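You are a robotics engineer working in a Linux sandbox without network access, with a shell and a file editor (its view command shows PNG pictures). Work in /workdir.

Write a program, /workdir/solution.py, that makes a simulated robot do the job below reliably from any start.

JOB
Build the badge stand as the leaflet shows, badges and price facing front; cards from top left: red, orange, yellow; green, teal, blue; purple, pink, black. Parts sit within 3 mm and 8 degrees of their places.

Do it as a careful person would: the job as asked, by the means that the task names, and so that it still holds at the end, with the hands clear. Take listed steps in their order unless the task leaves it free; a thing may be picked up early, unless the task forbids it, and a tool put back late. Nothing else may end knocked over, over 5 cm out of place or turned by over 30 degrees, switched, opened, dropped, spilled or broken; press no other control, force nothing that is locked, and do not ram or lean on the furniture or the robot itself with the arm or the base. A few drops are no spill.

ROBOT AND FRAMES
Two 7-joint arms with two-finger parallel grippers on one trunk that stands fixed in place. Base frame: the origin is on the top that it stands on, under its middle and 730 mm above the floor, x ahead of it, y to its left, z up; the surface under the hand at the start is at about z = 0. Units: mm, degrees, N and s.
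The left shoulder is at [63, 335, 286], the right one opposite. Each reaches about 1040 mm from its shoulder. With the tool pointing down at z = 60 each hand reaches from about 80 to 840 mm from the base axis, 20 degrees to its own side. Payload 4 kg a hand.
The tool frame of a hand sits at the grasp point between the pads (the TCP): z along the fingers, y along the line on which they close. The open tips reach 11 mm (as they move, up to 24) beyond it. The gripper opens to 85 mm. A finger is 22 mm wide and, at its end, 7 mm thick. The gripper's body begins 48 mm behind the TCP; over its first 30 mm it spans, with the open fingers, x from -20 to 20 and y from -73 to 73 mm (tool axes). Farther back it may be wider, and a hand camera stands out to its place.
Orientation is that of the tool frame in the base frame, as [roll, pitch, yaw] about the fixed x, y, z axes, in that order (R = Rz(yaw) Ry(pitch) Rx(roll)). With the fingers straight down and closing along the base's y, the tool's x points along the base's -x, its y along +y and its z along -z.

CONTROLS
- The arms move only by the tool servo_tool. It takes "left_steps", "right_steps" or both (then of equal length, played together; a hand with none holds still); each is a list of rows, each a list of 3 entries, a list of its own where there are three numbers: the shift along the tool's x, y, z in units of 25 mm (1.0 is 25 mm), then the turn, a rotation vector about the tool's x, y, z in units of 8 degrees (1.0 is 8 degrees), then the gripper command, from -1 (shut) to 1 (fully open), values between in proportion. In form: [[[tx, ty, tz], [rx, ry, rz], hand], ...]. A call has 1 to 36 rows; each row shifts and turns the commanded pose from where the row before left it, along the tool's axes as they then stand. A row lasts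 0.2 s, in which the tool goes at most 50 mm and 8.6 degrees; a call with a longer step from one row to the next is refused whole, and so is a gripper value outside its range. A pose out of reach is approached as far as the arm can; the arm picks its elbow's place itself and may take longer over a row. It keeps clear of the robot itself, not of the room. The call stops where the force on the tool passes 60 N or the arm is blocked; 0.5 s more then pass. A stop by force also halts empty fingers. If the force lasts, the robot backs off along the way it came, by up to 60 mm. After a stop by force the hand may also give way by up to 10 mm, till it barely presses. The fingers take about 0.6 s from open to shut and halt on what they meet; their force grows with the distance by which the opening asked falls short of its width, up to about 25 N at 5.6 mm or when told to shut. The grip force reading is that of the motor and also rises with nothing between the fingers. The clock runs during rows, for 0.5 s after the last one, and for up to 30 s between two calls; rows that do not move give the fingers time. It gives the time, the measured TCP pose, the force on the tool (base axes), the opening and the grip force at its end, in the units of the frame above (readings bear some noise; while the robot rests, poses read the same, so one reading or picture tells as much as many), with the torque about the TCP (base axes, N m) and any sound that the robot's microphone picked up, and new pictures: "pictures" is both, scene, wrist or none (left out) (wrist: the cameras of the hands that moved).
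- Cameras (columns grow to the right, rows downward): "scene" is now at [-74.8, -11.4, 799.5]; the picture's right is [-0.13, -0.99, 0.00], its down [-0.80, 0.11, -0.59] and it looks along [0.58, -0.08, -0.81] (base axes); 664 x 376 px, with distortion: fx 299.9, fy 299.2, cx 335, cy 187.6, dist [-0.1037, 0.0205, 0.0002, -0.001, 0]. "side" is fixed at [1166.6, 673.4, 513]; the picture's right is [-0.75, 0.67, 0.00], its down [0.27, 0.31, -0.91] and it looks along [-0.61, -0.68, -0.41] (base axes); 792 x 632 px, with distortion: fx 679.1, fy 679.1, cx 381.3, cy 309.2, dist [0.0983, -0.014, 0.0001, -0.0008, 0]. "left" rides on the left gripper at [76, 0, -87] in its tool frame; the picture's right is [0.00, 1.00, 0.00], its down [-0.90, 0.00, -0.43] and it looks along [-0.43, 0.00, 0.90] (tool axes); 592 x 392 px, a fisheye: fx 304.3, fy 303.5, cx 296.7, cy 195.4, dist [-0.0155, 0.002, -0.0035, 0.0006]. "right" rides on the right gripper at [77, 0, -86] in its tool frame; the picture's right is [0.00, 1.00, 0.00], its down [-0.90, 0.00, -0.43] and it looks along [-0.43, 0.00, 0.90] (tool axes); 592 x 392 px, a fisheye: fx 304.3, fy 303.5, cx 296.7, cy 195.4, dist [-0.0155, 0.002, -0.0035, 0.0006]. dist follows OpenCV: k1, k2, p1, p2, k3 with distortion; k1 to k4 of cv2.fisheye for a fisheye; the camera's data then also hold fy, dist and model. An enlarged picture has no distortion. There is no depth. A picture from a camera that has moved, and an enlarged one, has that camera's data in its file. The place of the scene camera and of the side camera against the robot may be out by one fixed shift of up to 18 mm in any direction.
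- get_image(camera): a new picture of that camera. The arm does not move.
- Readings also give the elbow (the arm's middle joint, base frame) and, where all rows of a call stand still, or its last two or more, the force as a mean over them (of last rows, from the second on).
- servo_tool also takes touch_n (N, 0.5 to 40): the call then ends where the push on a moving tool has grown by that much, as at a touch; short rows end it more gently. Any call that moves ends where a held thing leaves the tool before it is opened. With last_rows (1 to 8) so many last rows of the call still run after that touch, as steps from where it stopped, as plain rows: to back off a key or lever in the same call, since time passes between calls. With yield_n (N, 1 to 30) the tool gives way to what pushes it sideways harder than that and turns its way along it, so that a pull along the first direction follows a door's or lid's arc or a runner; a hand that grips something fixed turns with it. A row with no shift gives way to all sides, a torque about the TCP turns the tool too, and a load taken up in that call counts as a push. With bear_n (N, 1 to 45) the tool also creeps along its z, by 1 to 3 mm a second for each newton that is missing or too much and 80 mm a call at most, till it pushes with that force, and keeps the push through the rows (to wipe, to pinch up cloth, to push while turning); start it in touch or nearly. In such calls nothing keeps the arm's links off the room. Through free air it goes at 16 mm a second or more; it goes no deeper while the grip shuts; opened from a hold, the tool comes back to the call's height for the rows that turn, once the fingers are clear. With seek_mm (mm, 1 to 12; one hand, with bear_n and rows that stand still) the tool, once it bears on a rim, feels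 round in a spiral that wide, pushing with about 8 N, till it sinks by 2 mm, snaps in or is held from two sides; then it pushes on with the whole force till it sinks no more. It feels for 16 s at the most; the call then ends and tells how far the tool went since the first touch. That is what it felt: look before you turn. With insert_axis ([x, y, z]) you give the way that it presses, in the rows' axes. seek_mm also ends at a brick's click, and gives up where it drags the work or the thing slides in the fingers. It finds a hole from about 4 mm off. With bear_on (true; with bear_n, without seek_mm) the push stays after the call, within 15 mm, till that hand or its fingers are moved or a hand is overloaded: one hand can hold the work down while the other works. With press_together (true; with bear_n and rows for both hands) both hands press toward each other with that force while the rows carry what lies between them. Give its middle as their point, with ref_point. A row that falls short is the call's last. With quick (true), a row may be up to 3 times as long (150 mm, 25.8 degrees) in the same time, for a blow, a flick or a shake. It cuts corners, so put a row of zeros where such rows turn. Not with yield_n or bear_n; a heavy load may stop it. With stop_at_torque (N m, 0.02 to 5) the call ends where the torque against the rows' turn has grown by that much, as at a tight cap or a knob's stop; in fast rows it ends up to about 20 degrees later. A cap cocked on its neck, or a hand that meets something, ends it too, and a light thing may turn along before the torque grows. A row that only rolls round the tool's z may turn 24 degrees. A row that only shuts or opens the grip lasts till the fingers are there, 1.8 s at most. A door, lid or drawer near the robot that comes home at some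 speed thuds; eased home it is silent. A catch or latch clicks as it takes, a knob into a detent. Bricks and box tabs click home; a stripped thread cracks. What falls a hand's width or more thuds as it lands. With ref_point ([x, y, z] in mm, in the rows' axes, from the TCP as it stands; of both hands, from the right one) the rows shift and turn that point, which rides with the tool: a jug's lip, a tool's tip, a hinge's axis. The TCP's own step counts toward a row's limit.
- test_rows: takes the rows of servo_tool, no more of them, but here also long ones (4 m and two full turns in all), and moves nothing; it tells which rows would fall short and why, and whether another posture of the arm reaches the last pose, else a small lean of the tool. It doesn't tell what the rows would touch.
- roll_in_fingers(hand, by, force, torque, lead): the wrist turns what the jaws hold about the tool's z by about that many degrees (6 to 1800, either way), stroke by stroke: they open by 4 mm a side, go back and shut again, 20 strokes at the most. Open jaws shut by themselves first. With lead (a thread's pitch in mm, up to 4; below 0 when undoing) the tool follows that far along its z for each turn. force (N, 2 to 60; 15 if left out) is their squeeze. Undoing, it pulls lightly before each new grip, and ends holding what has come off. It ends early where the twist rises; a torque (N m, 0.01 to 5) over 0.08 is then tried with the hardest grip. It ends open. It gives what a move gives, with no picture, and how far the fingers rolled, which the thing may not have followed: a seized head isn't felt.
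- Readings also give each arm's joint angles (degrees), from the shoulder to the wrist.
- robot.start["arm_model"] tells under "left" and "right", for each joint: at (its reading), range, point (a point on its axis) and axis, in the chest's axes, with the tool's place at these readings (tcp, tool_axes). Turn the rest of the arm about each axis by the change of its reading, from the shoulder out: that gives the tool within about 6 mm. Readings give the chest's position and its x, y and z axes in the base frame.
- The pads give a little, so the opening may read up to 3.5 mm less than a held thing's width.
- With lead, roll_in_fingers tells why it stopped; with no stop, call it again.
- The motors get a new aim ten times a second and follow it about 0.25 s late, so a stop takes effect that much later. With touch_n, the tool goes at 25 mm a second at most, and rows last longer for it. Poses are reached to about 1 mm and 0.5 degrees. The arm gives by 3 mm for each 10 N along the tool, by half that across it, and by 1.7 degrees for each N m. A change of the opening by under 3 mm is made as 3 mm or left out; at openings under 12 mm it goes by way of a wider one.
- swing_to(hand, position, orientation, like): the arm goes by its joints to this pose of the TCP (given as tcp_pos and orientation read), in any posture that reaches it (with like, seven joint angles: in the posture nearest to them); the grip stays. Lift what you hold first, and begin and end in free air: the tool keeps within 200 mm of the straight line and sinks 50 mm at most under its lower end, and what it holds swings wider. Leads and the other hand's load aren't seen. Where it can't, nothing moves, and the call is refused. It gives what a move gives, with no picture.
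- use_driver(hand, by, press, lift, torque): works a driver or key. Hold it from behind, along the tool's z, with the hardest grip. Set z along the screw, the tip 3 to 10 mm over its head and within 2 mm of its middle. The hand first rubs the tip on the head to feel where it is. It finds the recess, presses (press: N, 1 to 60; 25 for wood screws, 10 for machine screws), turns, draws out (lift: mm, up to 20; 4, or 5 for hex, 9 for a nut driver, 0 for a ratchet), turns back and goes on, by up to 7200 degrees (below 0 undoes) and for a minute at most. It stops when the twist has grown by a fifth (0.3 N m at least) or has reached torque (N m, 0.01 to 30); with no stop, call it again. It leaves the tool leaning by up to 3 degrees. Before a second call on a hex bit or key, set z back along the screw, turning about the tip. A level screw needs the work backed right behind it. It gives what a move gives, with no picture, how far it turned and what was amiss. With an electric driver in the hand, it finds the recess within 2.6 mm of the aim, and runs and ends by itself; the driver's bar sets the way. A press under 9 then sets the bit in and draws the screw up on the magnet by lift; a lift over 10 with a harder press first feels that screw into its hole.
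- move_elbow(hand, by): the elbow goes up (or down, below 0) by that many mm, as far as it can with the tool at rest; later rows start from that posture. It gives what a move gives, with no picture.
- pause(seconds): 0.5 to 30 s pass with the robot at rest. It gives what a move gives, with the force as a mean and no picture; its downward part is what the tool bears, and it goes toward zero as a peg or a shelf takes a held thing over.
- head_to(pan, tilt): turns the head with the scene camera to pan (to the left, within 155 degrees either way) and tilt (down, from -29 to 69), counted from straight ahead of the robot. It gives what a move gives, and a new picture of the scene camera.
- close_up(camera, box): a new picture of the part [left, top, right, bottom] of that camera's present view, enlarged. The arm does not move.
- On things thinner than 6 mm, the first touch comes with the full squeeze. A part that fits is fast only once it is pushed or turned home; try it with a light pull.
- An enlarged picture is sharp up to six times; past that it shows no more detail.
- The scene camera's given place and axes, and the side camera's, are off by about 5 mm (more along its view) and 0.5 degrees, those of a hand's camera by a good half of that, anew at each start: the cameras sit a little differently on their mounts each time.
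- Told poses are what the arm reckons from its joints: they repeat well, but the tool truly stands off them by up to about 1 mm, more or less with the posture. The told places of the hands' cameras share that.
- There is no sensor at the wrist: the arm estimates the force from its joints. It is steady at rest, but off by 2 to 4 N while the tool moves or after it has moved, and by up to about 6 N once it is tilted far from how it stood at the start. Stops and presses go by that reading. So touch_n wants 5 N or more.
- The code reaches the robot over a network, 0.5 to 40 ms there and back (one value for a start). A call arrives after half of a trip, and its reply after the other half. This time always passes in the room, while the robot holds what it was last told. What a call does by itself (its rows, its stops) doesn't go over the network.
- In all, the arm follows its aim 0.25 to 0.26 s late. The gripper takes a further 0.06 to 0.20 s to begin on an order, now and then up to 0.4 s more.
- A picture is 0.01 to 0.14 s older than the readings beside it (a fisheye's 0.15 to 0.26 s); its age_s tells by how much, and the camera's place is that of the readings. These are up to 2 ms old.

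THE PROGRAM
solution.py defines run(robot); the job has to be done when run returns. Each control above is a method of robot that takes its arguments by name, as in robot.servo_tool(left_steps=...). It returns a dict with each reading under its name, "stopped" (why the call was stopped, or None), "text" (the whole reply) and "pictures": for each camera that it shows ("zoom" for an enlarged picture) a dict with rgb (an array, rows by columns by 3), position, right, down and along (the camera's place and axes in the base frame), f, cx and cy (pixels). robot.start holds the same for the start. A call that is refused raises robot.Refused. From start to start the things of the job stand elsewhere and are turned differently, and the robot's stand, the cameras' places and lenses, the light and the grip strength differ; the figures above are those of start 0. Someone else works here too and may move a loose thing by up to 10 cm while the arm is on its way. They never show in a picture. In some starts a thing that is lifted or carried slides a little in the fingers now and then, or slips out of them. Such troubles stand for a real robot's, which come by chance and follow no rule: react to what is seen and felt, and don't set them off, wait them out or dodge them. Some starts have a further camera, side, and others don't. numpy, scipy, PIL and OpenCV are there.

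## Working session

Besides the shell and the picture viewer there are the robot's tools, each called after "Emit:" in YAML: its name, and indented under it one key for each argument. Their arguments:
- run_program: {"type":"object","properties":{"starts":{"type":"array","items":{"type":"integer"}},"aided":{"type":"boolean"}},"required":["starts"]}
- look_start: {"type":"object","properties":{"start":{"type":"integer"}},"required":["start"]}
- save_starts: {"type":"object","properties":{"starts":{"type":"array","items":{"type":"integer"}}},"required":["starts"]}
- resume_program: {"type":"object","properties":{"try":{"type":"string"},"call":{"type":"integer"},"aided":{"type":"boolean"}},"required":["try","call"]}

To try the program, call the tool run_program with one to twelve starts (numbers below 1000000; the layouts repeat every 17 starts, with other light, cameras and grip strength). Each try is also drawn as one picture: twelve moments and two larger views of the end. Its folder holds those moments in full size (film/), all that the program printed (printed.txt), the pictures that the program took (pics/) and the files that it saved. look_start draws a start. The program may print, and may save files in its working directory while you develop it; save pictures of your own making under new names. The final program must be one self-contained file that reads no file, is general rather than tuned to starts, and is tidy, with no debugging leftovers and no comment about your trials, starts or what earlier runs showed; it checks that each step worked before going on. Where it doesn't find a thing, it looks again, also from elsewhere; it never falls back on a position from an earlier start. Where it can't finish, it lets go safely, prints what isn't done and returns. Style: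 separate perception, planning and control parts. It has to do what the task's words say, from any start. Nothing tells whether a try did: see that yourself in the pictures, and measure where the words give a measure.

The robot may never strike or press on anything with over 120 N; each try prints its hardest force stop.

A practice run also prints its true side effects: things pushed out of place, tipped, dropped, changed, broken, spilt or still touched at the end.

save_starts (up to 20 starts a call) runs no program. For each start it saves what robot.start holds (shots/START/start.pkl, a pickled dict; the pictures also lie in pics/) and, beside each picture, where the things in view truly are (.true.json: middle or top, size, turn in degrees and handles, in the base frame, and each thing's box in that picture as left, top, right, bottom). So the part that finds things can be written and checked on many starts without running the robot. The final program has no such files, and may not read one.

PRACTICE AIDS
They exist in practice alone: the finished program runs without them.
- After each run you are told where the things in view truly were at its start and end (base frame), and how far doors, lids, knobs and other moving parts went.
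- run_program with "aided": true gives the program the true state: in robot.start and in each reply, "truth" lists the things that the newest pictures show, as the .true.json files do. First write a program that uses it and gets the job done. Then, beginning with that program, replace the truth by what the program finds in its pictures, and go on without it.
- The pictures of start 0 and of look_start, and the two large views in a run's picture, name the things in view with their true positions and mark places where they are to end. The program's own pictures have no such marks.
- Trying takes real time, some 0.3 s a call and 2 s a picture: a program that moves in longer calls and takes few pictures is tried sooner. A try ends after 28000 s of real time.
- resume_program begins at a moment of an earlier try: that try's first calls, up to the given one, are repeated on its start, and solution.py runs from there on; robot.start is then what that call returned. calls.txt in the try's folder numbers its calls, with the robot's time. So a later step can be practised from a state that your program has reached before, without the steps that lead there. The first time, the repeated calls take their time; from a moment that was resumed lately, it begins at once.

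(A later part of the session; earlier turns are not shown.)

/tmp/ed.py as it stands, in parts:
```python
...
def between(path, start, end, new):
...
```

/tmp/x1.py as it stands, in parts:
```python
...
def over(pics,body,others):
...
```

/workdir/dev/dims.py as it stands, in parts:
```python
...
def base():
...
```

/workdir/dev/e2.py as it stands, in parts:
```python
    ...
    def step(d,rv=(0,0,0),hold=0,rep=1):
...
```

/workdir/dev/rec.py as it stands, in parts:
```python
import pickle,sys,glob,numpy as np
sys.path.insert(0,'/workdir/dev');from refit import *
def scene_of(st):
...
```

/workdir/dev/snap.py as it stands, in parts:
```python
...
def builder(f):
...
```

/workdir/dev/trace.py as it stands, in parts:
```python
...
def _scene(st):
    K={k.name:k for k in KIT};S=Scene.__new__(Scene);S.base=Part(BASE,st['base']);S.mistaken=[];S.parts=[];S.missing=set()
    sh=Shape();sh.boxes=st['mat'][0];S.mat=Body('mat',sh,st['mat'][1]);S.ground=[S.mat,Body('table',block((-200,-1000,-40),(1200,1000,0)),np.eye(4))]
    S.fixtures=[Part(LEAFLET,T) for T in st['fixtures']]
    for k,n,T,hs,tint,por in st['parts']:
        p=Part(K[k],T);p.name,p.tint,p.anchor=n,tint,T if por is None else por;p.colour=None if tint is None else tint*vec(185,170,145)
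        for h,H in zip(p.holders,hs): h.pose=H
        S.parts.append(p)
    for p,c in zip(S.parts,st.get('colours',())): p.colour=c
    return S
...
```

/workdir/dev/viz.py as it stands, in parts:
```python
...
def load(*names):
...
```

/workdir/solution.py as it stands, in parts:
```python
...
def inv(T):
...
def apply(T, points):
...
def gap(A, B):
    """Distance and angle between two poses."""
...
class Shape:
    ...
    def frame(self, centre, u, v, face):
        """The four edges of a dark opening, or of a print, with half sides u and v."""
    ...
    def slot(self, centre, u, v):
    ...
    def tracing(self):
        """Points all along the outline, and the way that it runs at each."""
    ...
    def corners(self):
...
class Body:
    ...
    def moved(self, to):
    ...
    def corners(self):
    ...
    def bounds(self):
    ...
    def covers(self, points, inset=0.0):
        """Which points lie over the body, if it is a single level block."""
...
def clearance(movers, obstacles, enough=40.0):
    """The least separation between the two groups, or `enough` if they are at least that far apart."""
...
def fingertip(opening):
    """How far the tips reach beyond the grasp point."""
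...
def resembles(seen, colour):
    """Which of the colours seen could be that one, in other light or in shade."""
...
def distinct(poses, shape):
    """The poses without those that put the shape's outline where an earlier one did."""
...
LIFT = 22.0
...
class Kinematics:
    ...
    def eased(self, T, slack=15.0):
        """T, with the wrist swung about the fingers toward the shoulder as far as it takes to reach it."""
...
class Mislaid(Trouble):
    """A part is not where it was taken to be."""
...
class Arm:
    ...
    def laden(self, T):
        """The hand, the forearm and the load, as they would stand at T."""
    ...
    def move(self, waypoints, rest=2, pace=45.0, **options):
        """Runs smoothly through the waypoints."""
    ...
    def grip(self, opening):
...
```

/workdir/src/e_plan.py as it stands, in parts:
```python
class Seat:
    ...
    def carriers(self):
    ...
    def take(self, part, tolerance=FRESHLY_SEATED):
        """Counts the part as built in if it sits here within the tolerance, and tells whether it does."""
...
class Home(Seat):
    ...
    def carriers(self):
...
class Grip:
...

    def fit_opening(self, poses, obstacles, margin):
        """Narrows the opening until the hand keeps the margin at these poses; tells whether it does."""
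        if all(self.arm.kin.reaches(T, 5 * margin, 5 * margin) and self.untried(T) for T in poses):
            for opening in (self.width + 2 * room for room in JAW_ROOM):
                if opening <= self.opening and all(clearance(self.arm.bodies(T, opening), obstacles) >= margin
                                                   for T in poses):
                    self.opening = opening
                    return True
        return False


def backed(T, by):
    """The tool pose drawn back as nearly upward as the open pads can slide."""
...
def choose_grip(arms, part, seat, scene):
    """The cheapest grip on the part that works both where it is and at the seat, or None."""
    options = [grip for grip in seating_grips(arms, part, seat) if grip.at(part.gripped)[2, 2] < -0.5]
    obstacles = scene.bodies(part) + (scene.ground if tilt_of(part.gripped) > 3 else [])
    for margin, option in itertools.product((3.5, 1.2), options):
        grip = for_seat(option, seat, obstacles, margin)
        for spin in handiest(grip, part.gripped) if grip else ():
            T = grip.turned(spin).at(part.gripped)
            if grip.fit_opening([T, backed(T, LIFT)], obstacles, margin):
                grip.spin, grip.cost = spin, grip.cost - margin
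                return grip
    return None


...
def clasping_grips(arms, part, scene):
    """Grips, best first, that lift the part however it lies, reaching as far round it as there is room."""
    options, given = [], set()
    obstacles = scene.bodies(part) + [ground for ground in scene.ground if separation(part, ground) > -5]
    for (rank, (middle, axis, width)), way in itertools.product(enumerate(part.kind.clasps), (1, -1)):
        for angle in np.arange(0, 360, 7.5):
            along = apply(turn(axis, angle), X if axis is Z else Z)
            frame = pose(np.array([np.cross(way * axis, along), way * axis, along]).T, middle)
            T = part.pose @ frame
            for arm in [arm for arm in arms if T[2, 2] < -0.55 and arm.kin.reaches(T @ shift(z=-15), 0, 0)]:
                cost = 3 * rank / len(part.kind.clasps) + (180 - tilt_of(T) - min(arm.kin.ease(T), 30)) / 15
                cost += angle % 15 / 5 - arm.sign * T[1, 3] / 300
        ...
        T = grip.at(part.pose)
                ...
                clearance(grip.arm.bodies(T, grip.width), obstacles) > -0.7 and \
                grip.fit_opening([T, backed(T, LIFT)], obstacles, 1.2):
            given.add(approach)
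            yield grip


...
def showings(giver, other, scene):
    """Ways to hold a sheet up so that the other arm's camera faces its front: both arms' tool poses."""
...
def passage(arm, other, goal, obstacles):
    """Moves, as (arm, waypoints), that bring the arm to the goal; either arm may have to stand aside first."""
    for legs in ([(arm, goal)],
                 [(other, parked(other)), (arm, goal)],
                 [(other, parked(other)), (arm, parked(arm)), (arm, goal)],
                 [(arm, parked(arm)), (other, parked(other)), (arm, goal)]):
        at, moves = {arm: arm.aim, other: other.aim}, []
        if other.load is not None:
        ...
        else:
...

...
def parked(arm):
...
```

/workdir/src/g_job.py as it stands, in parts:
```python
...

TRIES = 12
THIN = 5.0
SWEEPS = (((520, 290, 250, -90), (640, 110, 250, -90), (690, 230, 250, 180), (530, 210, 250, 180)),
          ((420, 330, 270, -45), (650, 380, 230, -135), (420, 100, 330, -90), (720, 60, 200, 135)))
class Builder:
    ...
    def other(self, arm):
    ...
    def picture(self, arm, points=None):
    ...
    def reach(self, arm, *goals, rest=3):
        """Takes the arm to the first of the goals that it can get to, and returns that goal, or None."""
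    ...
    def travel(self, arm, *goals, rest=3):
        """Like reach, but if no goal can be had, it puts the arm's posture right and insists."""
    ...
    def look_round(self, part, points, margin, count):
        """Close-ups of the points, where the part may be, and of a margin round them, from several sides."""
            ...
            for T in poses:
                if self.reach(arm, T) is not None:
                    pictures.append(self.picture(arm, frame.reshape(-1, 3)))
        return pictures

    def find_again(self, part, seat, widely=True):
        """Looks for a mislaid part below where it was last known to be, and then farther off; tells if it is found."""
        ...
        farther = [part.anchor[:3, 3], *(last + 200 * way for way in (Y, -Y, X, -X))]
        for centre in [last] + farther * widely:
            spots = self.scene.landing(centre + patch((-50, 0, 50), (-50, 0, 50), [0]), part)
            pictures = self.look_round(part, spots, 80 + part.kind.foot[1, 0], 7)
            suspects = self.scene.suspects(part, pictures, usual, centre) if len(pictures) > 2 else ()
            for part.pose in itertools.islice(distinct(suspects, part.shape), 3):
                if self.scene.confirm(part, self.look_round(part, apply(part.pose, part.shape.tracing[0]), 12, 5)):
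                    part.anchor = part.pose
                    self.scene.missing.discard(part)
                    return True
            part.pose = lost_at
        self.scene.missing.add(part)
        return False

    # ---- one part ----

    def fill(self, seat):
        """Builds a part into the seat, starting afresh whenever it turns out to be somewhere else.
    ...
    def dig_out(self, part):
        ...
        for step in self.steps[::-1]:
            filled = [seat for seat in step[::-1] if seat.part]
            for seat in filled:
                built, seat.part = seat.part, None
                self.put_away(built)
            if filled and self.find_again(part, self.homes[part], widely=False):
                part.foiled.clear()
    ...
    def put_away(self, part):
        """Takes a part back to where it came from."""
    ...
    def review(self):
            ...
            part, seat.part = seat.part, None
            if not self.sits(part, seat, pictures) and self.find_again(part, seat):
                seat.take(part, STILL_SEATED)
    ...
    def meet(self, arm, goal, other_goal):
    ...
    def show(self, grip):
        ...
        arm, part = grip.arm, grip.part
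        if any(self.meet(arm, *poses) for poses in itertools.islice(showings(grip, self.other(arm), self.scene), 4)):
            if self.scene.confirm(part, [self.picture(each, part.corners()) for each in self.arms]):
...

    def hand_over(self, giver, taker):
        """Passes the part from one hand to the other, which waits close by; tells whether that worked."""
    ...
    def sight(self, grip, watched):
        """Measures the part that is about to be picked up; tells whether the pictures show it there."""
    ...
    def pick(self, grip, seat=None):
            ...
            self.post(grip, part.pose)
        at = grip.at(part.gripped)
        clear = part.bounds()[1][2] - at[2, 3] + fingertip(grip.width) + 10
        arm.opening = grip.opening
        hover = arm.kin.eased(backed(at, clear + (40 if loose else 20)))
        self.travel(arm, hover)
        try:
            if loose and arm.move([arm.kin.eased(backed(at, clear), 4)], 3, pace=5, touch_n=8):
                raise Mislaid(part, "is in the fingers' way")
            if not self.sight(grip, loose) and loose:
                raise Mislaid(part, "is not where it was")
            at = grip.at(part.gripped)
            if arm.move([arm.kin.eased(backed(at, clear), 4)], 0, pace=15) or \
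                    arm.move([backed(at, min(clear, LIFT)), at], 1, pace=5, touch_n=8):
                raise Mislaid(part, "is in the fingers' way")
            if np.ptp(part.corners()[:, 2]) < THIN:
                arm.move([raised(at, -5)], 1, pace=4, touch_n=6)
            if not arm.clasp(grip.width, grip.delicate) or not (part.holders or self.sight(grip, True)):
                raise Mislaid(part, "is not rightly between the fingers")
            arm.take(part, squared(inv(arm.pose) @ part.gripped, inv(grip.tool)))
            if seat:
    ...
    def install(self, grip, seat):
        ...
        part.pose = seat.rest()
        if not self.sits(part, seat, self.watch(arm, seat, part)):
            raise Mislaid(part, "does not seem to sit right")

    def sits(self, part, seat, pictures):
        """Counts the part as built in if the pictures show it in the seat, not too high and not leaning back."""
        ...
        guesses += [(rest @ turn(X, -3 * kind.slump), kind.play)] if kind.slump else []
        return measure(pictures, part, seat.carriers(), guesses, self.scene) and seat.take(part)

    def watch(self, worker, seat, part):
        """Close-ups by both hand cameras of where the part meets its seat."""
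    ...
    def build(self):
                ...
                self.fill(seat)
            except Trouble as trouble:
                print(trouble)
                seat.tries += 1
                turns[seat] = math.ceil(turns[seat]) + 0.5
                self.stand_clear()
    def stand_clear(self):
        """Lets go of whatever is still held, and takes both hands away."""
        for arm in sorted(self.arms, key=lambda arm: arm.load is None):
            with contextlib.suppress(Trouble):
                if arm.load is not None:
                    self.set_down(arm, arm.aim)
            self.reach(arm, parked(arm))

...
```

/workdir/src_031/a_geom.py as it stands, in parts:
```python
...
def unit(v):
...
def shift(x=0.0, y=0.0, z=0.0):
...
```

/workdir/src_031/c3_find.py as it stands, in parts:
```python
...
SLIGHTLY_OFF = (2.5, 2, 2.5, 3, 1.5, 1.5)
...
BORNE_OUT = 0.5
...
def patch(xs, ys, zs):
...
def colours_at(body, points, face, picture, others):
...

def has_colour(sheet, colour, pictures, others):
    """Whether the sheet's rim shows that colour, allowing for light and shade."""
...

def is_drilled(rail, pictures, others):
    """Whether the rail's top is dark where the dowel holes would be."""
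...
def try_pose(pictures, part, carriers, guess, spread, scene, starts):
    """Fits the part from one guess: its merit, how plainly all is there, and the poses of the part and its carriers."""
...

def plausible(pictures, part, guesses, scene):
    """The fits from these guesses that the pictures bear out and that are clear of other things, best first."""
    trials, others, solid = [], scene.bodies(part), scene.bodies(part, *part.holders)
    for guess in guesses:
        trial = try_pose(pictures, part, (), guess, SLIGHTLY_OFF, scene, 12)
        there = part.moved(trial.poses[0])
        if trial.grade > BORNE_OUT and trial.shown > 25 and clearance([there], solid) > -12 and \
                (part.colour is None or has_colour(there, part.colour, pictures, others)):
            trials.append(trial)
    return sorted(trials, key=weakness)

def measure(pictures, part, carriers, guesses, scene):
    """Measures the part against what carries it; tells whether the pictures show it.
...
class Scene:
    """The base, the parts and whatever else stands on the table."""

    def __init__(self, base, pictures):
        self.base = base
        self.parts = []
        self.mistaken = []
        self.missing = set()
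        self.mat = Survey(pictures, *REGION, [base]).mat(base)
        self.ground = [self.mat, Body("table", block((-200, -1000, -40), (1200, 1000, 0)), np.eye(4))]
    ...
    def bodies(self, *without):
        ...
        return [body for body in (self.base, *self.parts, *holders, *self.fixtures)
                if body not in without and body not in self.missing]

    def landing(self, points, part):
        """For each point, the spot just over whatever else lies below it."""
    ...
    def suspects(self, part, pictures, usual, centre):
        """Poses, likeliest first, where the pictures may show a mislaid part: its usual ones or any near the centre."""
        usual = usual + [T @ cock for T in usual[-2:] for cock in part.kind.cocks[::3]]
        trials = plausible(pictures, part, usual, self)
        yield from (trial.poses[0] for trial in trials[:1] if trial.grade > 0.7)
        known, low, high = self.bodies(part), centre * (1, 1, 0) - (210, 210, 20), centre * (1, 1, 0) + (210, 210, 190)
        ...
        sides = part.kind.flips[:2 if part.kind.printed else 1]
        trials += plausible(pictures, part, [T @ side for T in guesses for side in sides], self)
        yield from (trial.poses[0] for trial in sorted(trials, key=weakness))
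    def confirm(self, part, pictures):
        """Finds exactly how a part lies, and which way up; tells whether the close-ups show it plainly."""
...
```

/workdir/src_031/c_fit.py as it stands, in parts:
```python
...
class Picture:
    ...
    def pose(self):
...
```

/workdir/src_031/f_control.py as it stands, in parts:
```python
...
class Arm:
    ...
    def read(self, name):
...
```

```bash
cd /workdir && cp -r src src_033 && cat > /tmp/e.py <<'E'
import sys;sys.path.insert(0,'/workdir/dev');from ed import *
F='src/c3_find.py'
between(F,'def plausible(','def measure(','''def plausible(pictures, part, guesses, scene):
    """The fits from these guesses that the pictures bear out and that there is room for, best first."""
    trials = [try_pose(pictures, part, (), guess, SLIGHTLY_OFF, scene, 12) for guess in guesses]
    return sorted((trial for trial in trials
                   if trial.grade > BORNE_OUT and trial.shown > 25 and scene.has_room(part, trial.poses[0])),
                  key=weakness)


''')
sub(F,'''    """The base, the parts and whatever else stands on the table."""
''','''    """The base, the parts and whatever else stands on the table.

    A `missing` part still counts as an obstacle where it last rested, unless it is `gone` from mid-air.
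    """
''')
sub(F,'''        self.missing = set()
''','''        self.missing, self.gone = set(), set()
''')
sub(F,'''                if body not in without and body not in self.missing]
''','''                if body not in without and body not in self.gone]

    def lose(self, part):
        self.missing.add(part)
        if clearance([part], self.bodies(part) + self.ground) > 8:
            self.gone.add(part)

    def regain(self, part):
        part.anchor = part.pose
        self.missing.discard(part)
        self.gone.discard(part)

    def has_room(self, part, at):
        """Whether the part could lie there: not under the base, and in other things only if it stands in a slot."""
        middle, erect = apply(at, part.kind.middle), abs(at[2, 1]) < 0.26 and abs(at[2, 2]) > 0.5
        under = self.base.covers(middle) and middle[2] < self.base.pose[2, 3] - 3
        sunk = -clearance([part.moved(at)], self.bodies(part, *part.holders, *self.missing))
        return not under and sunk < (part.kind.depth + 3 if erect else 8)

    def has_colour(self, part, at, pictures):
        """Whether a sheet at that pose would show its own colour on its rim, allowing for light and shade."""
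        if part.colour is None:
            return True
        width, front, top = np.abs(part.shape.corners[:8]).max(0)
        rims = {side: patch(np.linspace(5 - width, width - 5, 12), [side * front], (3.5, top - 3.5)) for side in (-1, 1)}
        seen = np.vstack([colours_at(part.moved(at), rim, side * Y, picture, self.bodies(part))
                          for side, rim in rims.items() for picture in pictures])
        return not len(seen) or resembles(np.median(seen, 0), part.colour)
''')
between(F,'def has_colour(sheet','def is_drilled(','')
sub(F,'''        usual = usual + [T @ cock for T in usual[-2:] for cock in part.kind.cocks[::3]]
        trials = plausible(pictures, part, usual, self)
''','''
        def likely(guesses):
            return [trial for trial in plausible(pictures, part, guesses, self)
                    if self.has_colour(part, trial.poses[0], pictures)]

        trials = likely(usual + [T @ cock for T in usual[-2:] for cock in part.kind.cocks[::3]])
''')
sub(F,'trials += plausible(pictures, part, [T @ side for T in guesses for side in sides], self)','trials += likely([T @ side for T in guesses for side in sides])')

P='src/e_plan.py'
sub(P,'''    def fit_opening(self''','''    def over(self, T, by, slack=15.0):
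        """The tool pose T, drawn back until the tips are that far over the top of the part."""
        return self.arm.kin.eased(backed(T, self.part.bounds()[1][2] - T[2, 3] + fingertip(self.width) + by), slack)

    def comes_in(self, T, obstacles):
        """Whether the way from above to the tool pose T is open."""
        return all(clearance(self.arm.bodies(self.over(T, by), self.opening), obstacles, 0) > -1
                   for by in (0, *HOVERS)) or self.part.stands

    def fit_opening(self''')
sub(P,'''            if grip.fit_opening([T, backed(T, LIFT)], obstacles, margin):
                grip.spin''','''            if grip.fit_opening([T, backed(T, LIFT)], obstacles, margin) and grip.comes_in(T, obstacles):
                grip.spin''')
sub(P,'''                grip.fit_opening([T, backed(T, LIFT)], obstacles, 1.2):
''','''                grip.fit_opening([T, backed(T, LIFT)], obstacles, 1.2) and grip.comes_in(T, obstacles):
''')
sub(P,'''    for legs in ([(arm, goal)],
                 [(other, parked(other)), (arm, goal)],
                 [(other, parked(other)), (arm, parked(arm)), (arm, goal)],
                 [(arm, parked(arm)), (other, parked(other)), (arm, goal)]):
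''','''    crowded = clearance(arm.laden(goal), other.laden(other.aim)) < 33
    for legs in ([(arm, goal)],
                 [(other, parked(other)), (arm, goal)],
                 [(other, parked(other)), (arm, parked(arm)), (arm, goal)],
                 [(arm, parked(arm)), (other, parked(other)), (arm, goal)])[int(crowded):]:
''')
sub(P,'''        return all(clearance(self.arm.bodies(self.over(T, by), self.opening), obstacles, 0) > -1
                   for by in (0, *HOVERS)) or self.part.stands
''','''        return self.part.stands or all(clearance(self.arm.bodies(self.over(T, by), self.opening), obstacles, 0) > -1
                                       for by in (10, 30, 50))
''')

G='src/g_job.py'
sub(G,'TRIES = 12\n','TRIES = 12\nPATIENCE = 5400.0\n')
sub(G,'''                if self.reach(arm, T) is not None:
                    pictures.append(self.picture(arm, frame.reshape(-1, 3)))
''','''                with contextlib.suppress(Trouble):
                    self.travel(arm, T)
                    pictures.append(self.picture(arm, frame.reshape(-1, 3)))
''')
between(G,"        for centre in [last] + farther * widely:","    # ---- one part ----",'''        for centre in [last] + farther * widely:
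            if self.arms[0].readings["t"] > PATIENCE:
                raise TimeoutError(f"the search for the {part.name} takes too long")
            spots = self.scene.landing(centre + patch((-50, 0, 50), (-50, 0, 50), [0]), part)
            pictures = self.look_round(part, spots, 80 + part.kind.foot[1, 0], 7)
            suspects = self.scene.suspects(part, pictures, usual, centre) if len(pictures) > 2 else ()
            for part.pose in itertools.islice(distinct(suspects, part.shape), 3):
                close = self.look_at(part)
                if close and self.scene.confirm(part, close) and self.scene.has_colour(part, part.pose, close):
                    self.scene.regain(part)
                    return True
            part.pose = lost_at
        self.scene.lose(part)
        return False

''')
sub(G,'''    def find_again(self''','''    def look_at(self, part):
        return self.look_round(part, apply(part.pose, part.shape.tracing[0]), 12, 5)

    def find_again(self''')
sub(G,'''            filled = [seat for seat in step[::-1] if seat.part]
            for seat in filled:
                built, seat.part = seat.part, None
                self.put_away(built)
            if filled and''','''            filled = any(seat.part for seat in step)
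            for seat in (seat for seat in step[::-1] if seat.part):
                built, seat.part = seat.part, None
                self.put_away(built)
            if filled and''')
sub(G,'''            if not self.sits(part, seat, pictures) and self.find_again(part, seat):''','''            if not self.verify(part, seat, pictures) and self.find_again(part, seat):''')
between(G,'''        if any(self.meet(arm, *poses) for poses in itertools.islice(showings''','    def hand_over(','''        for poses in itertools.islice(showings(grip, self.other(arm), self.scene), 4):
            if self.meet(arm, *poses) and \\
                    self.scene.confirm(part, [self.picture(each, part.corners()) for each in self.arms]):
                return arm.take(part, inv(arm.pose) @ part.pose)

''')
between(G,'''        at = grip.at(part.gripped)
        clear = part.bounds()[1][2] - at[2, 3] + fingertip(grip.width) + 10''','''            if np.ptp(part.corners()''','''        at = grip.at(part.gripped)
        hover = grip.over(at, 50 if loose else 30)
        arm.opening = grip.opening
        try:
            self.travel(arm, hover)
        except Trouble:
            part.foiled.append(at)
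            raise
        try:
            if loose and arm.move([grip.over(at, 10, 4)], 3, pace=5, touch_n=8):
                raise Mislaid(part, "is in the fingers' way")
            if not self.sight(grip, loose) and loose:
                raise Mislaid(part, "is not where it was")
            at = grip.at(part.gripped)
            near = grip.over(at, 10, 4)
            if arm.move([near], 0, pace=15) or \\
                    arm.move([backed(at, min(gap(at, near)[0], LIFT)), at], 1, pace=5, touch_n=8):
                raise Mislaid(part, "is in the fingers' way")
''')
sub(G,'''        if not self.sits(part, seat, self.watch(arm, seat, part)):
            raise Mislaid(part, "does not seem to sit right")
''','''        if not self.verify(part, seat, self.watch(arm, seat, part)):
            raise Mislaid(part, "does not seem to sit right")

    def verify(self, part, seat, pictures):
        """Whether the part sits, by these pictures or else by close-ups from several sides."""
        return self.sits(part, seat, pictures) or self.sits(part, seat, self.look_at(part))
''')
sub(G,'''        return measure(pictures, part, seat.carriers(), guesses, self.scene) and seat.take(part)''','''        return bool(pictures) and measure(pictures, part, seat.carriers(), guesses, self.scene) and seat.take(part)''')
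sub(G,'''    except Trouble as trouble:
        print(trouble)
    builder.stand_clear()
''','''    except Exception as trouble:
        print(f"stopping: {trouble}")
    builder.stand_clear()
''')
E
python3 /tmp/e.py && sed -i 's/S.missing=set()/S.missing=set();S.gone=set()/' dev/trace.py dev/rec.py && grep -n "missing" dev/*.py | cut -c1-120; dev/build.sh && awk 'length>120' solution.py; python3 dev/unused.py; cat src/c_fit.py | sed -n 1,234p
```

```text
dev/rec.py:4:    K={k.name:k for k in KIT};S=Scene.__new__(Scene);S.base=Part(BASE,st['base']);S.mistaken=[];S.parts=[];
dev/trace.py:93:    K={k.name:k for k in KIT};S=Scene.__new__(Scene);S.base=Part(BASE,st['base']);S.mistaken=[];S.parts=
        rims = {side: patch(np.linspace(5 - width, width - 5, 12), [side * front], (3.5, top - 3.5)) for side in (-1, 1)}
unused globals/attrs: ['__len__']
probes {'eye'}
# ============================================================================
# Perception: fitting shapes to pictures, and finding the parts.
# ============================================================================


class Picture:
    """One picture with its camera; `pose` has the camera's right, down and along as axes."""

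    def __init__(self, data, mount=None, screens=()):
        self.rgb = cv2.GaussianBlur(np.asarray(data["rgb"], np.float32), (0, 0), 0.8)
        self.size = vec(*self.rgb.shape[1::-1])
        axes = Rotation.from_matrix(np.array([data[k] for k in ("right", "down", "along")], float).T)
        self.stance = Body("stance", None, pose(axes.as_matrix(), data["position"]))
        self.mount = mount or Body("mount", None, np.eye(4))
        self.focal = vec(data["f"], data.get("fy") or data["f"])
        self.centre = vec(data["cx"], data["cy"])
        self.lens = data.get("model")
        self.dist = data.get("dist")
        self.screens = list(screens)

    @property
    def pose(self):
        return self.stance.pose @ self.mount.pose

    def project(self, points):
        p = apply(inv(self.pose), points)
        xy, depth = p[..., :2], p[..., 2:]
        if self.lens == "fisheye":
            r = np.maximum(np.linalg.norm(xy, axis=-1, keepdims=True), 1e-9)
            angle = np.arctan2(r, depth)
            xy = xy / r * angle * np.polyval([*self.dist[::-1], 1], np.minimum(angle, 1.3) ** 2)
        else:
            xy = xy / np.maximum(depth, 1e-3)
            if self.lens:
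                r2 = np.minimum((xy ** 2).sum(-1, keepdims=True), 3.0)
                xy = xy * (1 + self.dist[0] * r2 + self.dist[1] * r2 ** 2)
        return xy * self.focal + self.centre - 0.5

    def holds(self, uv, margin=3.0):
        inside = ((uv > margin) & (uv < self.size - 1 - margin)).all(-1)
        if self.lens == "fisheye":
            inside &= np.linalg.norm((uv - self.centre) / self.focal, axis=-1) < 1.0
        return inside

    def sample(self, uv, image=None):
        flat = uv.reshape(-1, uv.shape[-2], 2).astype(np.float32)
        image = self.rgb if image is None else image
        out = cv2.remap(image, flat, None, cv2.INTER_LINEAR, borderMode=cv2.BORDER_REPLICATE)
        return out.reshape(*uv.shape[:-1], *image.shape[2:])


def hidden(points, eye, body, grow):
    """Which of the points the body hides from the eye."""
    back = inv(body.pose)
    start = apply(back, points)[:, None]
    ray = apply(back, eye) - start
    ray[np.abs(ray) < 1e-6] = 1e-6
    centres, halves = body.shape.solids
    t1, t2 = (centres - halves - grow - start) / ray, (centres + halves + grow - start) / ray
    enter, leave = np.minimum(t1, t2).max(-1), np.maximum(t1, t2).min(-1)
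    return ((enter < leave) & (leave > 0) & (leave < 1)).any(1)


def may_hide(other, body, eye):
    """A quick test of whether the other body comes near the lines of sight to this one."""
    (middle, radius), (other_middle, other_radius) = body.shape.ball, other.shape.ball
    sight, toward = apply(body.pose, middle) - eye, apply(other.pose, other_middle) - eye
    return np.linalg.norm(toward - np.clip(toward @ sight / (sight @ sight), 0, 1) * sight) < radius + other_radius + 2


class Probes:
    """The pieces of one body's edges that one picture shows."""

    def __init__(self, picture, body, others):
        self.picture, self.body = picture, body
        eye = picture.pose[:3, 3]
        local_eye = apply(inv(body.pose), eye)
        rows = body.shape.probes(local_eye)
        mid = (rows[:, 0:3] + rows[:, 3:6]) / 2
        distance = np.linalg.norm(local_eye - mid, axis=1)
        facing = (rows[:, 6:12].reshape(-1, 2, 3) * unit(local_eye - mid)[:, None]).sum(-1)
        breadth = facing * rows[:, 15:17] * (picture.focal[0] / distance)[:, None]
        sliver = (facing.min(1) > 0) & (breadth.min(1) < 3.5)
        a, b, mid = (apply(body.pose, p) for p in (rows[:, 0:3], rows[:, 3:6], mid))
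        ua, ub = picture.project(a), picture.project(b)
        keep = (facing.max(1) > 0.05) & ~sliver & picture.holds(ua) & picture.holds(ub)
        keep &= np.linalg.norm(ub - ua, axis=1) > 0.25 * np.linalg.norm(b - a, axis=1) * picture.focal[0] / distance
        for other in list(others) + picture.screens:
            if keep.any() and may_hide(other, body, eye) and not (other is body and isinstance(body.shape, Rod)):
                ends = hidden(np.vstack([a[keep], b[keep]]), eye, other, -0.2 if other is body else 0.6)
                keep[keep] = ~ends.reshape(2, -1).any(0)
        self.keep, self.mid, self.ends = keep, mid[keep], (ua[keep], ub[keep])
        self.uv = picture.project(self.mid)
        self.normal = unit(ub - ua)[keep][:, ::-1] * vec(-1, 1)
        self.per_mm = picture.focal[0] / distance[keep]
        self.noise = np.hypot(0.6, 0.1 * self.per_mm)
        self.run = unit(rows[keep, 3:6] - rows[keep, 0:3])
        self.match = np.zeros(keep.sum())
        self.slope = np.stack([((picture.project(self.mid + 0.1 * axis) - self.uv) * self.normal).sum(1) / 0.1
                               for axis in (X, Y, Z)], 1)
        self.dark = np.sign(((rows[keep, 12:15] @ body.pose[:3, :3].T) * self.slope).sum(1))

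    def __len__(self):
        return len(self.mid)

    def jacobian(self, frame):
        """Pixels across the edge for each mm and degree that the points move in `frame`."""
        R = frame[:3, :3]
        return np.hstack([self.slope @ R, np.radians(np.cross(self.mid - frame[:3, 3], self.slope)) @ R])

    def steps(self, reach, count):
        """The strongest steps in colour across each probe: their offsets in pixels and strengths (0 to 1)."""
        offsets = np.arange(-math.ceil(reach.max()) - 2, math.ceil(reach.max()) + 3)
        along = np.linspace(0, 1, 7)[None, :, None, None]
        a, b = (e[:, None, None] for e in self.ends)
        uv = a + along * (b - a) + offsets[:, None] * self.normal[:, None, None]
        colour = self.picture.sample(uv).mean(1)
        change = (colour[:, 2:] - colour[:, :-2]) / (colour[:, 1:-1].mean(-1, keepdims=True) + 25)
        plain = np.sqrt((change ** 2).mean(-1))
        signed = np.maximum(-self.dark[:, None] * change.mean(-1), 0)
        force = np.where(self.dark[:, None] == 0, plain, signed)
        before, here, after = force[:, :-2], force[:, 1:-1], force[:, 2:]
        peak = (here > before) & (here >= after) & (np.abs(offsets[2:-2]) <= reach[:, None])
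        where = offsets[2:-2] + 0.5 * (after - before) / np.maximum(2 * here - before - after, 1e-9)
        strength = peak * here ** 2 / (here ** 2 + 0.05 ** 2) * (here > 0.02)
        best = np.argsort(-strength * np.exp(-(offsets[2:-2] / reach[:, None]) ** 2), axis=1)[:, :count]
        return np.take_along_axis(where * peak, best, 1), np.take_along_axis(strength, best, 1)


class Fit:
    """Moves bodies and cameras until the bodies' edges lie on the edges in the pictures.

    `free` maps each frame that may move (a body, a picture's stance, a camera's mount) to how
    unsure it is: six spreads along and about its own axes, or a covariance.  Bodies that are
    not free pin the pictures down; `others` only hide things.
    """

    def __init__(self, pictures, bodies, free, others=(), starts=24):
        self.pictures, self.bodies = pictures, list(bodies)
        self.others = self.bodies + [b for b in others if b not in self.bodies]
        self.slots = {frame: slice(6 * i, 6 * i + 6) for i, frame in enumerate(free)}
        self.prior = np.zeros((6 * len(free), 6 * len(free)))
        for frame, spread in free.items():
            spread = np.asarray(spread, float)
            self.prior[self.slots[frame], self.slots[frame]] = spread if spread.ndim == 2 else np.diag(spread ** 2)
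        self.prior += 1e-8 * np.eye(len(self.prior))
        self.origin = {frame: frame.pose.copy() for frame in free}
        self.sets = []
        for share, count in ((1.0, starts), (0.2, 4), (0.0, 1)):
            self.gather()
            if self.sets:
                self.improve(share, count)

    def gather(self):
        self.sets = [p for picture in self.pictures for body in self.bodies
                     if len(p := Probes(picture, body, self.others))]

    def improve(self, share, starts):
        rows = [self.rows(p) for p in self.sets]
        J = np.vstack(rows)
        doubt = [share * np.sqrt(((r @ self.prior) * r).sum(1)) for r in rows]
        found = [p.steps(np.minimum(2.5 * d + 4, 70), 8 if share else 3) for p, d in zip(self.sets, doubt)]
        where, strength = (np.vstack(part) for part in zip(*found))
        noise = np.concatenate([p.noise for p in self.sets])
        doubt = np.concatenate(doubt)
        moved = np.concatenate([untwist(inv(self.origin[f]) @ f.pose) for f in self.slots])
        pull = np.linalg.inv(self.prior)
        guesses = np.random.default_rng(0).normal(size=(starts, len(pull))) @ np.linalg.cholesky(self.prior).T
        guesses *= 0.8 * share
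        guesses[0] = 0
        best = None
        for step in guesses:
            for heat in (0.5, 0.35, 0.25, 0.17, 0.11, 0.07, 0.04, 0.02, 0, 0, 0):
                width = np.hypot(noise, heat * doubt)
                vote = strength * np.exp(-0.5 * ((where - (J @ step)[:, None]) / (1.3 * width[:, None])) ** 2)
                total = vote.sum(1)
                aim = (vote * where).sum(1) / (total + 1e-9)
                weight = total / (total + 0.3) / width ** 2 / 3
                normal = J.T @ (J * weight[:, None]) + pull
                step = np.linalg.solve(normal, J.T @ (weight * aim) - pull @ moved)
            score = vote.max(1).sum() - 0.5 * (step + moved) @ pull @ (step + moved)
            if best is None or score > best[0]:
                best = score, step, vote.max(1)
        _, step, match = best
        for frame, slot in self.slots.items():
            frame.pose = frame.pose @ twist(step[slot])
        for probes, part in zip(self.sets, np.split(match, np.cumsum([len(p) for p in self.sets]))):
            probes.match = part

    def rows(self, probes):
        J = np.zeros((len(probes), len(self.prior)))
        picture = probes.picture
        for frame, at, sign in ((probes.body, probes.body.pose, 1), (picture.stance, picture.stance.pose, -1),
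                                (picture.mount, picture.pose, -1)):
            if frame in self.slots:
                J[:, self.slots[frame]] = sign * probes.jacobian(at)
        return J

    def shown(self, body):
        return sum(len(p) for p in self.sets if p.body is body)

    def support(self, body, axis=None):
        """The share of the body's edges that the pictures bear out, or of those across one of its axes."""
        found, expected = 1.0, 2.0
        for p in self.sets:
            if p.body is body:
                weight = np.ones(len(p)) if axis is None else np.abs(p.run @ axis) < 0.7
                found, expected = found + weight @ p.match, expected + weight.sum()
        return found / expected

    def grade(self, body):
        """How plainly the body is there, by the worst of its outline, its ends, and its top and foot."""
        if self.shown(body) < 10:
            return 0.0
        return min(self.support(body), self.support(body, X) + 0.2, self.support(body, Z) + 0.2)

    def merit(self, body):
        """The body's edges that the pictures bear out, set against those that they do not."""
        return sum((p.match - 0.4).sum() for p in self.sets if p.body is body)


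def forecast(view, bodies, others, stance_doubt, spots):
    """What a picture that is not taken yet would tell about the bodies' poses, from their edges near the spots."""
    rows = []
    for i, body in enumerate(bodies):
        probes = Probes(view, body, [*bodies, *others])
        J = np.zeros((len(probes), 6 * len(bodies) + 6))
        J[:, 6 * i:6 * i + 6], J[:, -6:] = probes.jacobian(body.pose), -probes.jacobian(view.pose) * stance_doubt
        near = (np.linalg.norm(probes.mid[:, None] - spots, axis=-1) < 80).any(1)
        rows.append((J / np.maximum(probes.noise, 0.3 * probes.per_mm)[:, None])[near] / math.sqrt(3))
    A, B = np.hsplit(np.vstack(rows), [-6])
    return A.T @ A - A.T @ B @ np.linalg.solve(B.T @ B + np.eye(6), B.T @ A)
```

```bash
cd /workdir && cat > /tmp/e.py <<'E'
import sys;sys.path.insert(0,'/workdir/dev');from ed import *
F='src/c3_find.py'
sub(F,'''        rims = {side: patch(np.linspace(5 - width, width - 5, 12), [side * front], (3.5, top - 3.5)) for side in (-1, 1)}
        seen = np.vstack([colours_at(part.moved(at), rim, side * Y, picture, self.bodies(part))
                          for side, rim in rims.items() for picture in pictures])
''','''        rim = patch(np.linspace(5 - width, width - 5, 12), [0], (3.5, top - 3.5))
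        seen = np.vstack([colours_at(part.moved(at), rim + front * face, face, picture, self.bodies(part))
                          for face in (-Y, Y) for picture in pictures])
''')
G='src/g_job.py'
sub(G,'''                return arm.take(part, inv(arm.pose) @ part.pose)
''','''                arm.take(part, inv(arm.pose) @ part.pose)
                return
''')
E
python3 /tmp/e.py; dev/build.sh; awk 'length>120' solution.py; grep -n -E "FOUND|UNSEEN|LOOKING|SITS F" runs/033_start95/trace.txt | cut -c1-150 | sed -n 1,16p; ls runs/033_start95/rec* | head -20; grep -n -B3 -A1 "shown" runs/033_start89/trace.txt | cut -c1-250
```

```text
292:[375 t=631]  LOOKING for black card [608.85 174.55 155.81] lost375
299:[403 t=719]  FOUND black card [674.21 141.86  26.53] x [-0.13  0.99 -0.  ] z [ 0.87  0.11 -0.48] TRUE stepped cheek [561.0, 113.0, 66.0] yaw 180.0
328:[406 t=726]   SITS False teal card [ 0.5  -0.35 -0.43 -6.72  0.03  0.11]
329:[406 t=726]  LOOKING for teal card [560.46  14.14  82.56] lost406
372:[406 t=726]  UNSEEN teal card [560.46  14.16 117.56] x [ 0.  1. -0.] z [-0.  0.  1.] TRUE teal badge card [565.0, 15.0, 118.0] yaw 90.0 tilt 6 z [
389:[406 t=726]  LOOKING for teal card [560.46  14.14  82.56] lost406
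432:[406 t=726]  UNSEEN teal card [560.46  14.16 117.56] x [ 0.  1. -0.] z [-0.  0.  1.] TRUE teal badge card [565.0, 15.0, 118.0] yaw 90.0 tilt 6 z [
438:[406 t=726]  LOOKING for teal card [560.46  14.14  82.56] lost406
481:[406 t=726]  UNSEEN teal card [560.46  14.16 117.56] x [ 0.  1. -0.] z [-0.  0.  1.] TRUE teal badge card [565.0, 15.0, 118.0] yaw 90.0 tilt 6 z [
526:[449 t=851]  LOOKING for teal card [560.46  14.14  82.56] lost449
534:[481 t=928]  FOUND teal card [563.7   15.09 117.97] x [ 0.  1. -0.] z [0.1  0.   0.99] TRUE teal badge card [565.0, 15.0, 118.0] yaw 90.0 tilt 6 z
602:[555 t=1083]  LOOKING for header [ 565.78 -263.96  242.89] lost555
611:[587 t=1201]  FOUND header [ 577.05 -270.49   20.44] x [-0.92 -0.39 -0.  ] z [ 0.39 -0.92  0.  ] TRUE header sign [577.0, -269.0, 20.0] yaw -157.0
644:[638 t=1279]   SITS False header [ 1.92  0.88 -0.14  0.13 -0.08 -0.48]
646:[638 t=1279]  LOOKING for header [514.48  15.35 195.67] lost638
668:[729 t=1635]  UNSEEN header [514.53  15.35 216.67] x [0.01 1.   0.  ] z [ 0. -0.  1.] TRUE header sign [515.0, 15.0, 217.0] yaw -91.0 tilt 0 z [19
runs/033_start95/rec1001.pkl
runs/033_start95/rec1020.pkl
runs/033_start95/rec1061.pkl
runs/033_start95/rec1079.pkl
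runs/033_start95/rec1110.pkl
runs/033_start95/rec1140.pkl
runs/033_start95/rec1156.pkl
runs/033_start95/rec1191.pkl
runs/033_start95/rec1225.pkl
runs/033_start95/rec1242.pkl
runs/033_start95/rec1261.pkl
runs/033_start95/rec1294.pkl
runs/033_start95/rec1321.pkl
runs/033_start95/rec1338.pkl
runs/033_start95/rec1356.pkl
runs/033_start95/rec1373.pkl
runs/033_start95/rec1393.pkl
runs/033_start95/rec1411.pkl
runs/033_start95/rec1430.pkl
runs/033_start95/rec1474.pkl
228-[418 t=943]   held w 56.1 f 2.1 J [ 24.  51.  -6.  65.  -2.  61. -14.]
229-[423 t=958]    plausible 2 (52, 0.8, [533.0, -154.0, 269.0]) (42, 0.69, [533.0, -154.0, 269.0]) (1, 0.59, [532.0, -154.0, 270.0]) 52/0.80 0/0.57 42/0.69 1/0.59
230-[423 t=958]   wayup True [ 533.28 -153.77  268.87] y [-0.45  0.89 -0.03] z [-0.51 -0.29 -0.81]
231:[423 t=958]   shown [-0.51 -0.29 -0.81] hold [ 0.52  1.5  -1.25  1.31 -0.58  0.34]
232-[428 t=974]   fit89 orange s=0.85/42 x=0.81 z=0.82 m=20 d=[ 0.14 -0.31 -0.33  0.04  0.05  0.25] st=[ 0.44 -0.97 -0.28] st=[ 0.15 -0.82  0.08]
--
284-[513 t=1192]   held w 56.1 f 1.5 J [ 27.  42.   7.  76.  -6.  65. -20.]
285-[518 t=1207]    plausible 2 (37, 0.66, [535.0, -153.0, 271.0]) 44/0.76 -3/0.55 37/0.66 -3/0.55
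286-[518 t=1207]   wayup True [ 534.72 -153.09  270.58] y [-0.46  0.89 -0.01] z [0.52 0.28 0.81]
287:[518 t=1207]   shown [0.52 0.28 0.81] hold [  6.25   1.16   3.18 -89.69   0.04 155.81]
288-[524 t=1229]   fit106 yellow s=0.70/50 x=0.71 z=0.72 m=15 d=[-0.13 -0.19 -0.11 -0.    0.12 -0.15] st=[-0.27 -0.15 -0.3 ] st=[-0.02  0.57  0.54]
```

```bash
cd /workdir && cat > /tmp/t2.py <<'E'
import sys,re;sys.path.insert(0,'/workdir/dev');from rec import *
# has_room on every pose that was confirmed earlier
import os
n=0
for run in sorted(glob.glob('/workdir/runs/0[23]*')):
    if not os.path.exists(run+'/trace.txt'): continue
    L=open(run+'/trace.txt').read().splitlines()
    ways=sorted(glob.glob(run+'/way*.pkl'),key=lambda f:int(f.split('way')[-1][:-4]))
    for f in ways:
        c=int(f.split('way')[-1][:-4])
        l=[x for x in L if x.startswith(f'[{c} ') and 'wayup True' in x]
        if not l: continue
        try: st=pickle.load(open(f,'rb'));S=scene_of(st['scene'])
        except Exception as e: continue
        p=S.parts[st['part']]
        v=[np.array(re.split(r'\s+',x.strip()),float) for x in re.findall(r'\[([-\d\. e+]+)\]',l[0].split('wayup')[1])]
        if len(v)<3: continue
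        mid,y,z=v[:3];z=unit(z);y=unit(y-(y@z)*z);T=pose(np.array([np.cross(y,z),y,z]).T,mid)@shift(*-p.kind.middle)
        sunk=-clearance([p.moved(T)],S.bodies(p,*p.holders));n+=1
        if not S.has_room(p,T) or sunk>5: print(f[14:],p.name,mid,'y',y,'z',z,'sunk',round(sunk,1),S.has_room(p,T))
print(n)
E
python3 /tmp/t2.py
```

```text
022_start56/way817.pkl black card [640.97 288.04  31.23] y [-0.54  0.04  0.84] z [0.43 0.87 0.24] sunk 5.4 True
022_start56/way853.pkl black card [640.75 287.12  30.18] y [-0.53  0.    0.85] z [0.36 0.91 0.22] sunk 5.2 True
022_start56/way1363.pkl yellow card [509.45  75.76 147.99] y [-1.  -0.  -0.1] z [-0.1 -0.   1. ] sunk 10.7 True
022_start56/way1395.pkl pink card [602.64  13.48  88.04] y [-1.    0.   -0.07] z [-0.07 -0.    1.  ] sunk 11.3 True
022_start56/way1425.pkl black card [601.79  75.62  87.85] y [-0.99  0.   -0.11] z [-0.11 -0.    0.99] sunk 11.0 True
022_start56/way1502.pkl black card [607.82  75.35  87.73] y [-0.99  0.    0.11] z [ 0.11 -0.    0.99] sunk 10.8 True
022_start57/way648.pkl purple card [607.16 -46.18  87.79] y [-0.99  0.    0.1 ] z [ 0.1  -0.    0.99] sunk 10.9 True
022_start59/way273.pkl plain rail [560.34  15.5   85.71] y [-0.96  0.01 -0.28] z [-0.28  0.    0.96] sunk 5.3 True
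022_start59/way754.pkl dowel [ 402.21 -230.42    4.2 ] y [ 1.   -0.02 -0.  ] z [-0.02 -1.    0.  ] sunk 6.0 True
022_start60/way949.pkl price slate [645.11  13.77  35.98] y [-1.  0.  0.] z [ 0. -0.  1.] sunk 9.0 True
022_start61/way482.pkl orange card [509.29  13.74 147.91] y [-0.99  0.   -0.11] z [-0.11  0.    0.99] sunk 10.2 True
022_start62/way429.pkl blue card [561.99  76.77 118.  ] y [-0.99  0.    0.1 ] z [0.1  0.   0.99] sunk 10.4 True
022_start63/way264.pkl orange card [516.65  10.82 152.09] y [-1.    0.    0.07] z [ 0.07 -0.17  0.98] sunk 10.2 True
029_start67/way861.pkl orange card [510.17  16.77 148.07] y [-0.99  0.   -0.1 ] z [-0.1  -0.    0.99] sunk 9.7 True
029_start69/way842.pkl plain rail [564.06  14.8   85.92] y [-1.   -0.04  0.  ] z [-0.    0.03  1.  ] sunk 9.9 True
032_start75/way559.pkl price slate [644.48  13.92  35.93] y [-1.   0.  -0.1] z [-0.1  0.   1. ] sunk 9.0 True
032_start86/way845.pkl teal card [563.54  15.86 118.22] y [-0.99 -0.01  0.1 ] z [ 0.1  -0.    0.99] sunk 11.0 True
033_start88/way100.pkl cheek [559.78 112.71  65.55] y [0. 1. 0.] z [ 0. -0.  1.] sunk 11.0 True
033_start88/way407.pkl green card [560.57 -46.15 117.87] y [-1.   -0.01  0.  ] z [ 0. -0.  1.] sunk 10.7 True
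033_start88/way457.pkl green card [560.53 -46.09 117.79] y [-1.   -0.01  0.  ] z [0. 0. 1.] sunk 11.3 True
033_start90/way468.pkl blue card [555.98  75.57 118.2 ] y [-0.99 -0.01 -0.11] z [-0.11 -0.    0.99] sunk 10.3 True
033_start90/way847.pkl black card [602.17  75.05  87.99] y [-0.99 -0.01 -0.11] z [-0.11  0.    0.99] sunk 11.0 True
033_start90/way985.pkl pink card [603.17  12.59  88.43] y [-0.99 -0.   -0.11] z [-0.11 -0.    0.99] sunk 10.3 True
033_start90/way1030.pkl purple card [603.62 -48.66  87.88] y [-0.99 -0.   -0.11] z [-0.11 -0.    0.99] sunk 11.2 True
033_start90/way1139.pkl pink card [603.32  12.89  88.14] y [-0.99 -0.01 -0.11] z [-0.11 -0.    0.99] sunk 11.1 True
033_start91/way199.pkl price slate [643.12   8.27  40.03] y [-0.99 -0.   -0.1 ] z [-0.1   0.15  0.98] sunk 9.9 True
033_start92/way602.pkl cheek [548.44 -38.02  14.45] y [-0.02 -0.   -1.  ] z [-0.  1. -0.] sunk 10.0 False
033_start92/way641.pkl cheek [687.4  148.67  50.41] y [ 0.57 -0.02  0.82] z [-0.81  0.17  0.57] sunk 9.9 False
033_start92/way676.pkl cheek [687.42 148.57  50.54] y [ 0.57 -0.02  0.82] z [-0.81  0.17  0.57] sunk 9.9 False
033_start92/way709.pkl cheek [692.39 148.82  51.61] y [0.66 0.   0.75] z [-0.75  0.    0.66] sunk 6.9 True
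033_start92/way786.pkl cheek [553.76 -77.02   9.71] y [ 0.   -0.01 -1.  ] z [-0.    1.   -0.01] sunk 4.3 False
033_start92/way869.pkl cheek [553.9  -77.05   9.76] y [ 0.   -0.01 -1.  ] z [-0.    1.   -0.01] sunk 4.2 False
033_start92/way967.pkl cheek [555.42 -77.55  11.93] y [ 0.    0.09 -1.  ] z [-0.    1.    0.09] sunk 10.2 False
033_start92/way1094.pkl cheek [555.15 -77.73  11.1 ] y [-0.    0.11 -0.99] z [-0.    0.99  0.11] sunk 10.4 False
033_start95/way481.pkl teal card [563.7   15.09 117.97] y [-0.99  0.    0.1 ] z [0.1  0.   0.99] sunk 11.0 True
033_start95/way1123.pkl yellow card [635.03  90.94   7.22] y [0.01 0.   1.  ] z [ 0.  1. -0.] sunk -0.7 False
033_start95/way1505.pkl blue card [592.34  76.91 109.44] y [-0.57  0.    0.82] z [ 0.82 -0.    0.57] sunk 5.1 True
033_start95/way1783.pkl black card [609.37  76.14  87.85] y [-0.99  0.    0.11] z [ 0.11 -0.    0.99] sunk 10.9 True
033_start95/way2168.pkl red card [551.44 -45.66 114.13] y [ 0.2  -0.03  0.98] z [ 0.98 -0.04 -0.2 ] sunk 24.7 False
033_start96/way194.pkl plain rail [606.71  14.56  53.08] y [-1.  0. -0.] z [-0. -0.  1.] sunk 5.1 True
033_start99/way925.pkl red card [460.   -46.56 147.93] y [-1.    0.   -0.08] z [-0.08 -0.    1.  ] sunk 10.5 True
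033_start99/way979.pkl red card [459.96 -46.57 147.93] y [-1.    0.   -0.07] z [-0.07 -0.    1.  ] sunk 10.6 True
033_start99/way1040.pkl red card [460.14 -46.57 147.92] y [-1.    0.   -0.08] z [-0.08 -0.    1.  ] sunk 10.6 True
282
```

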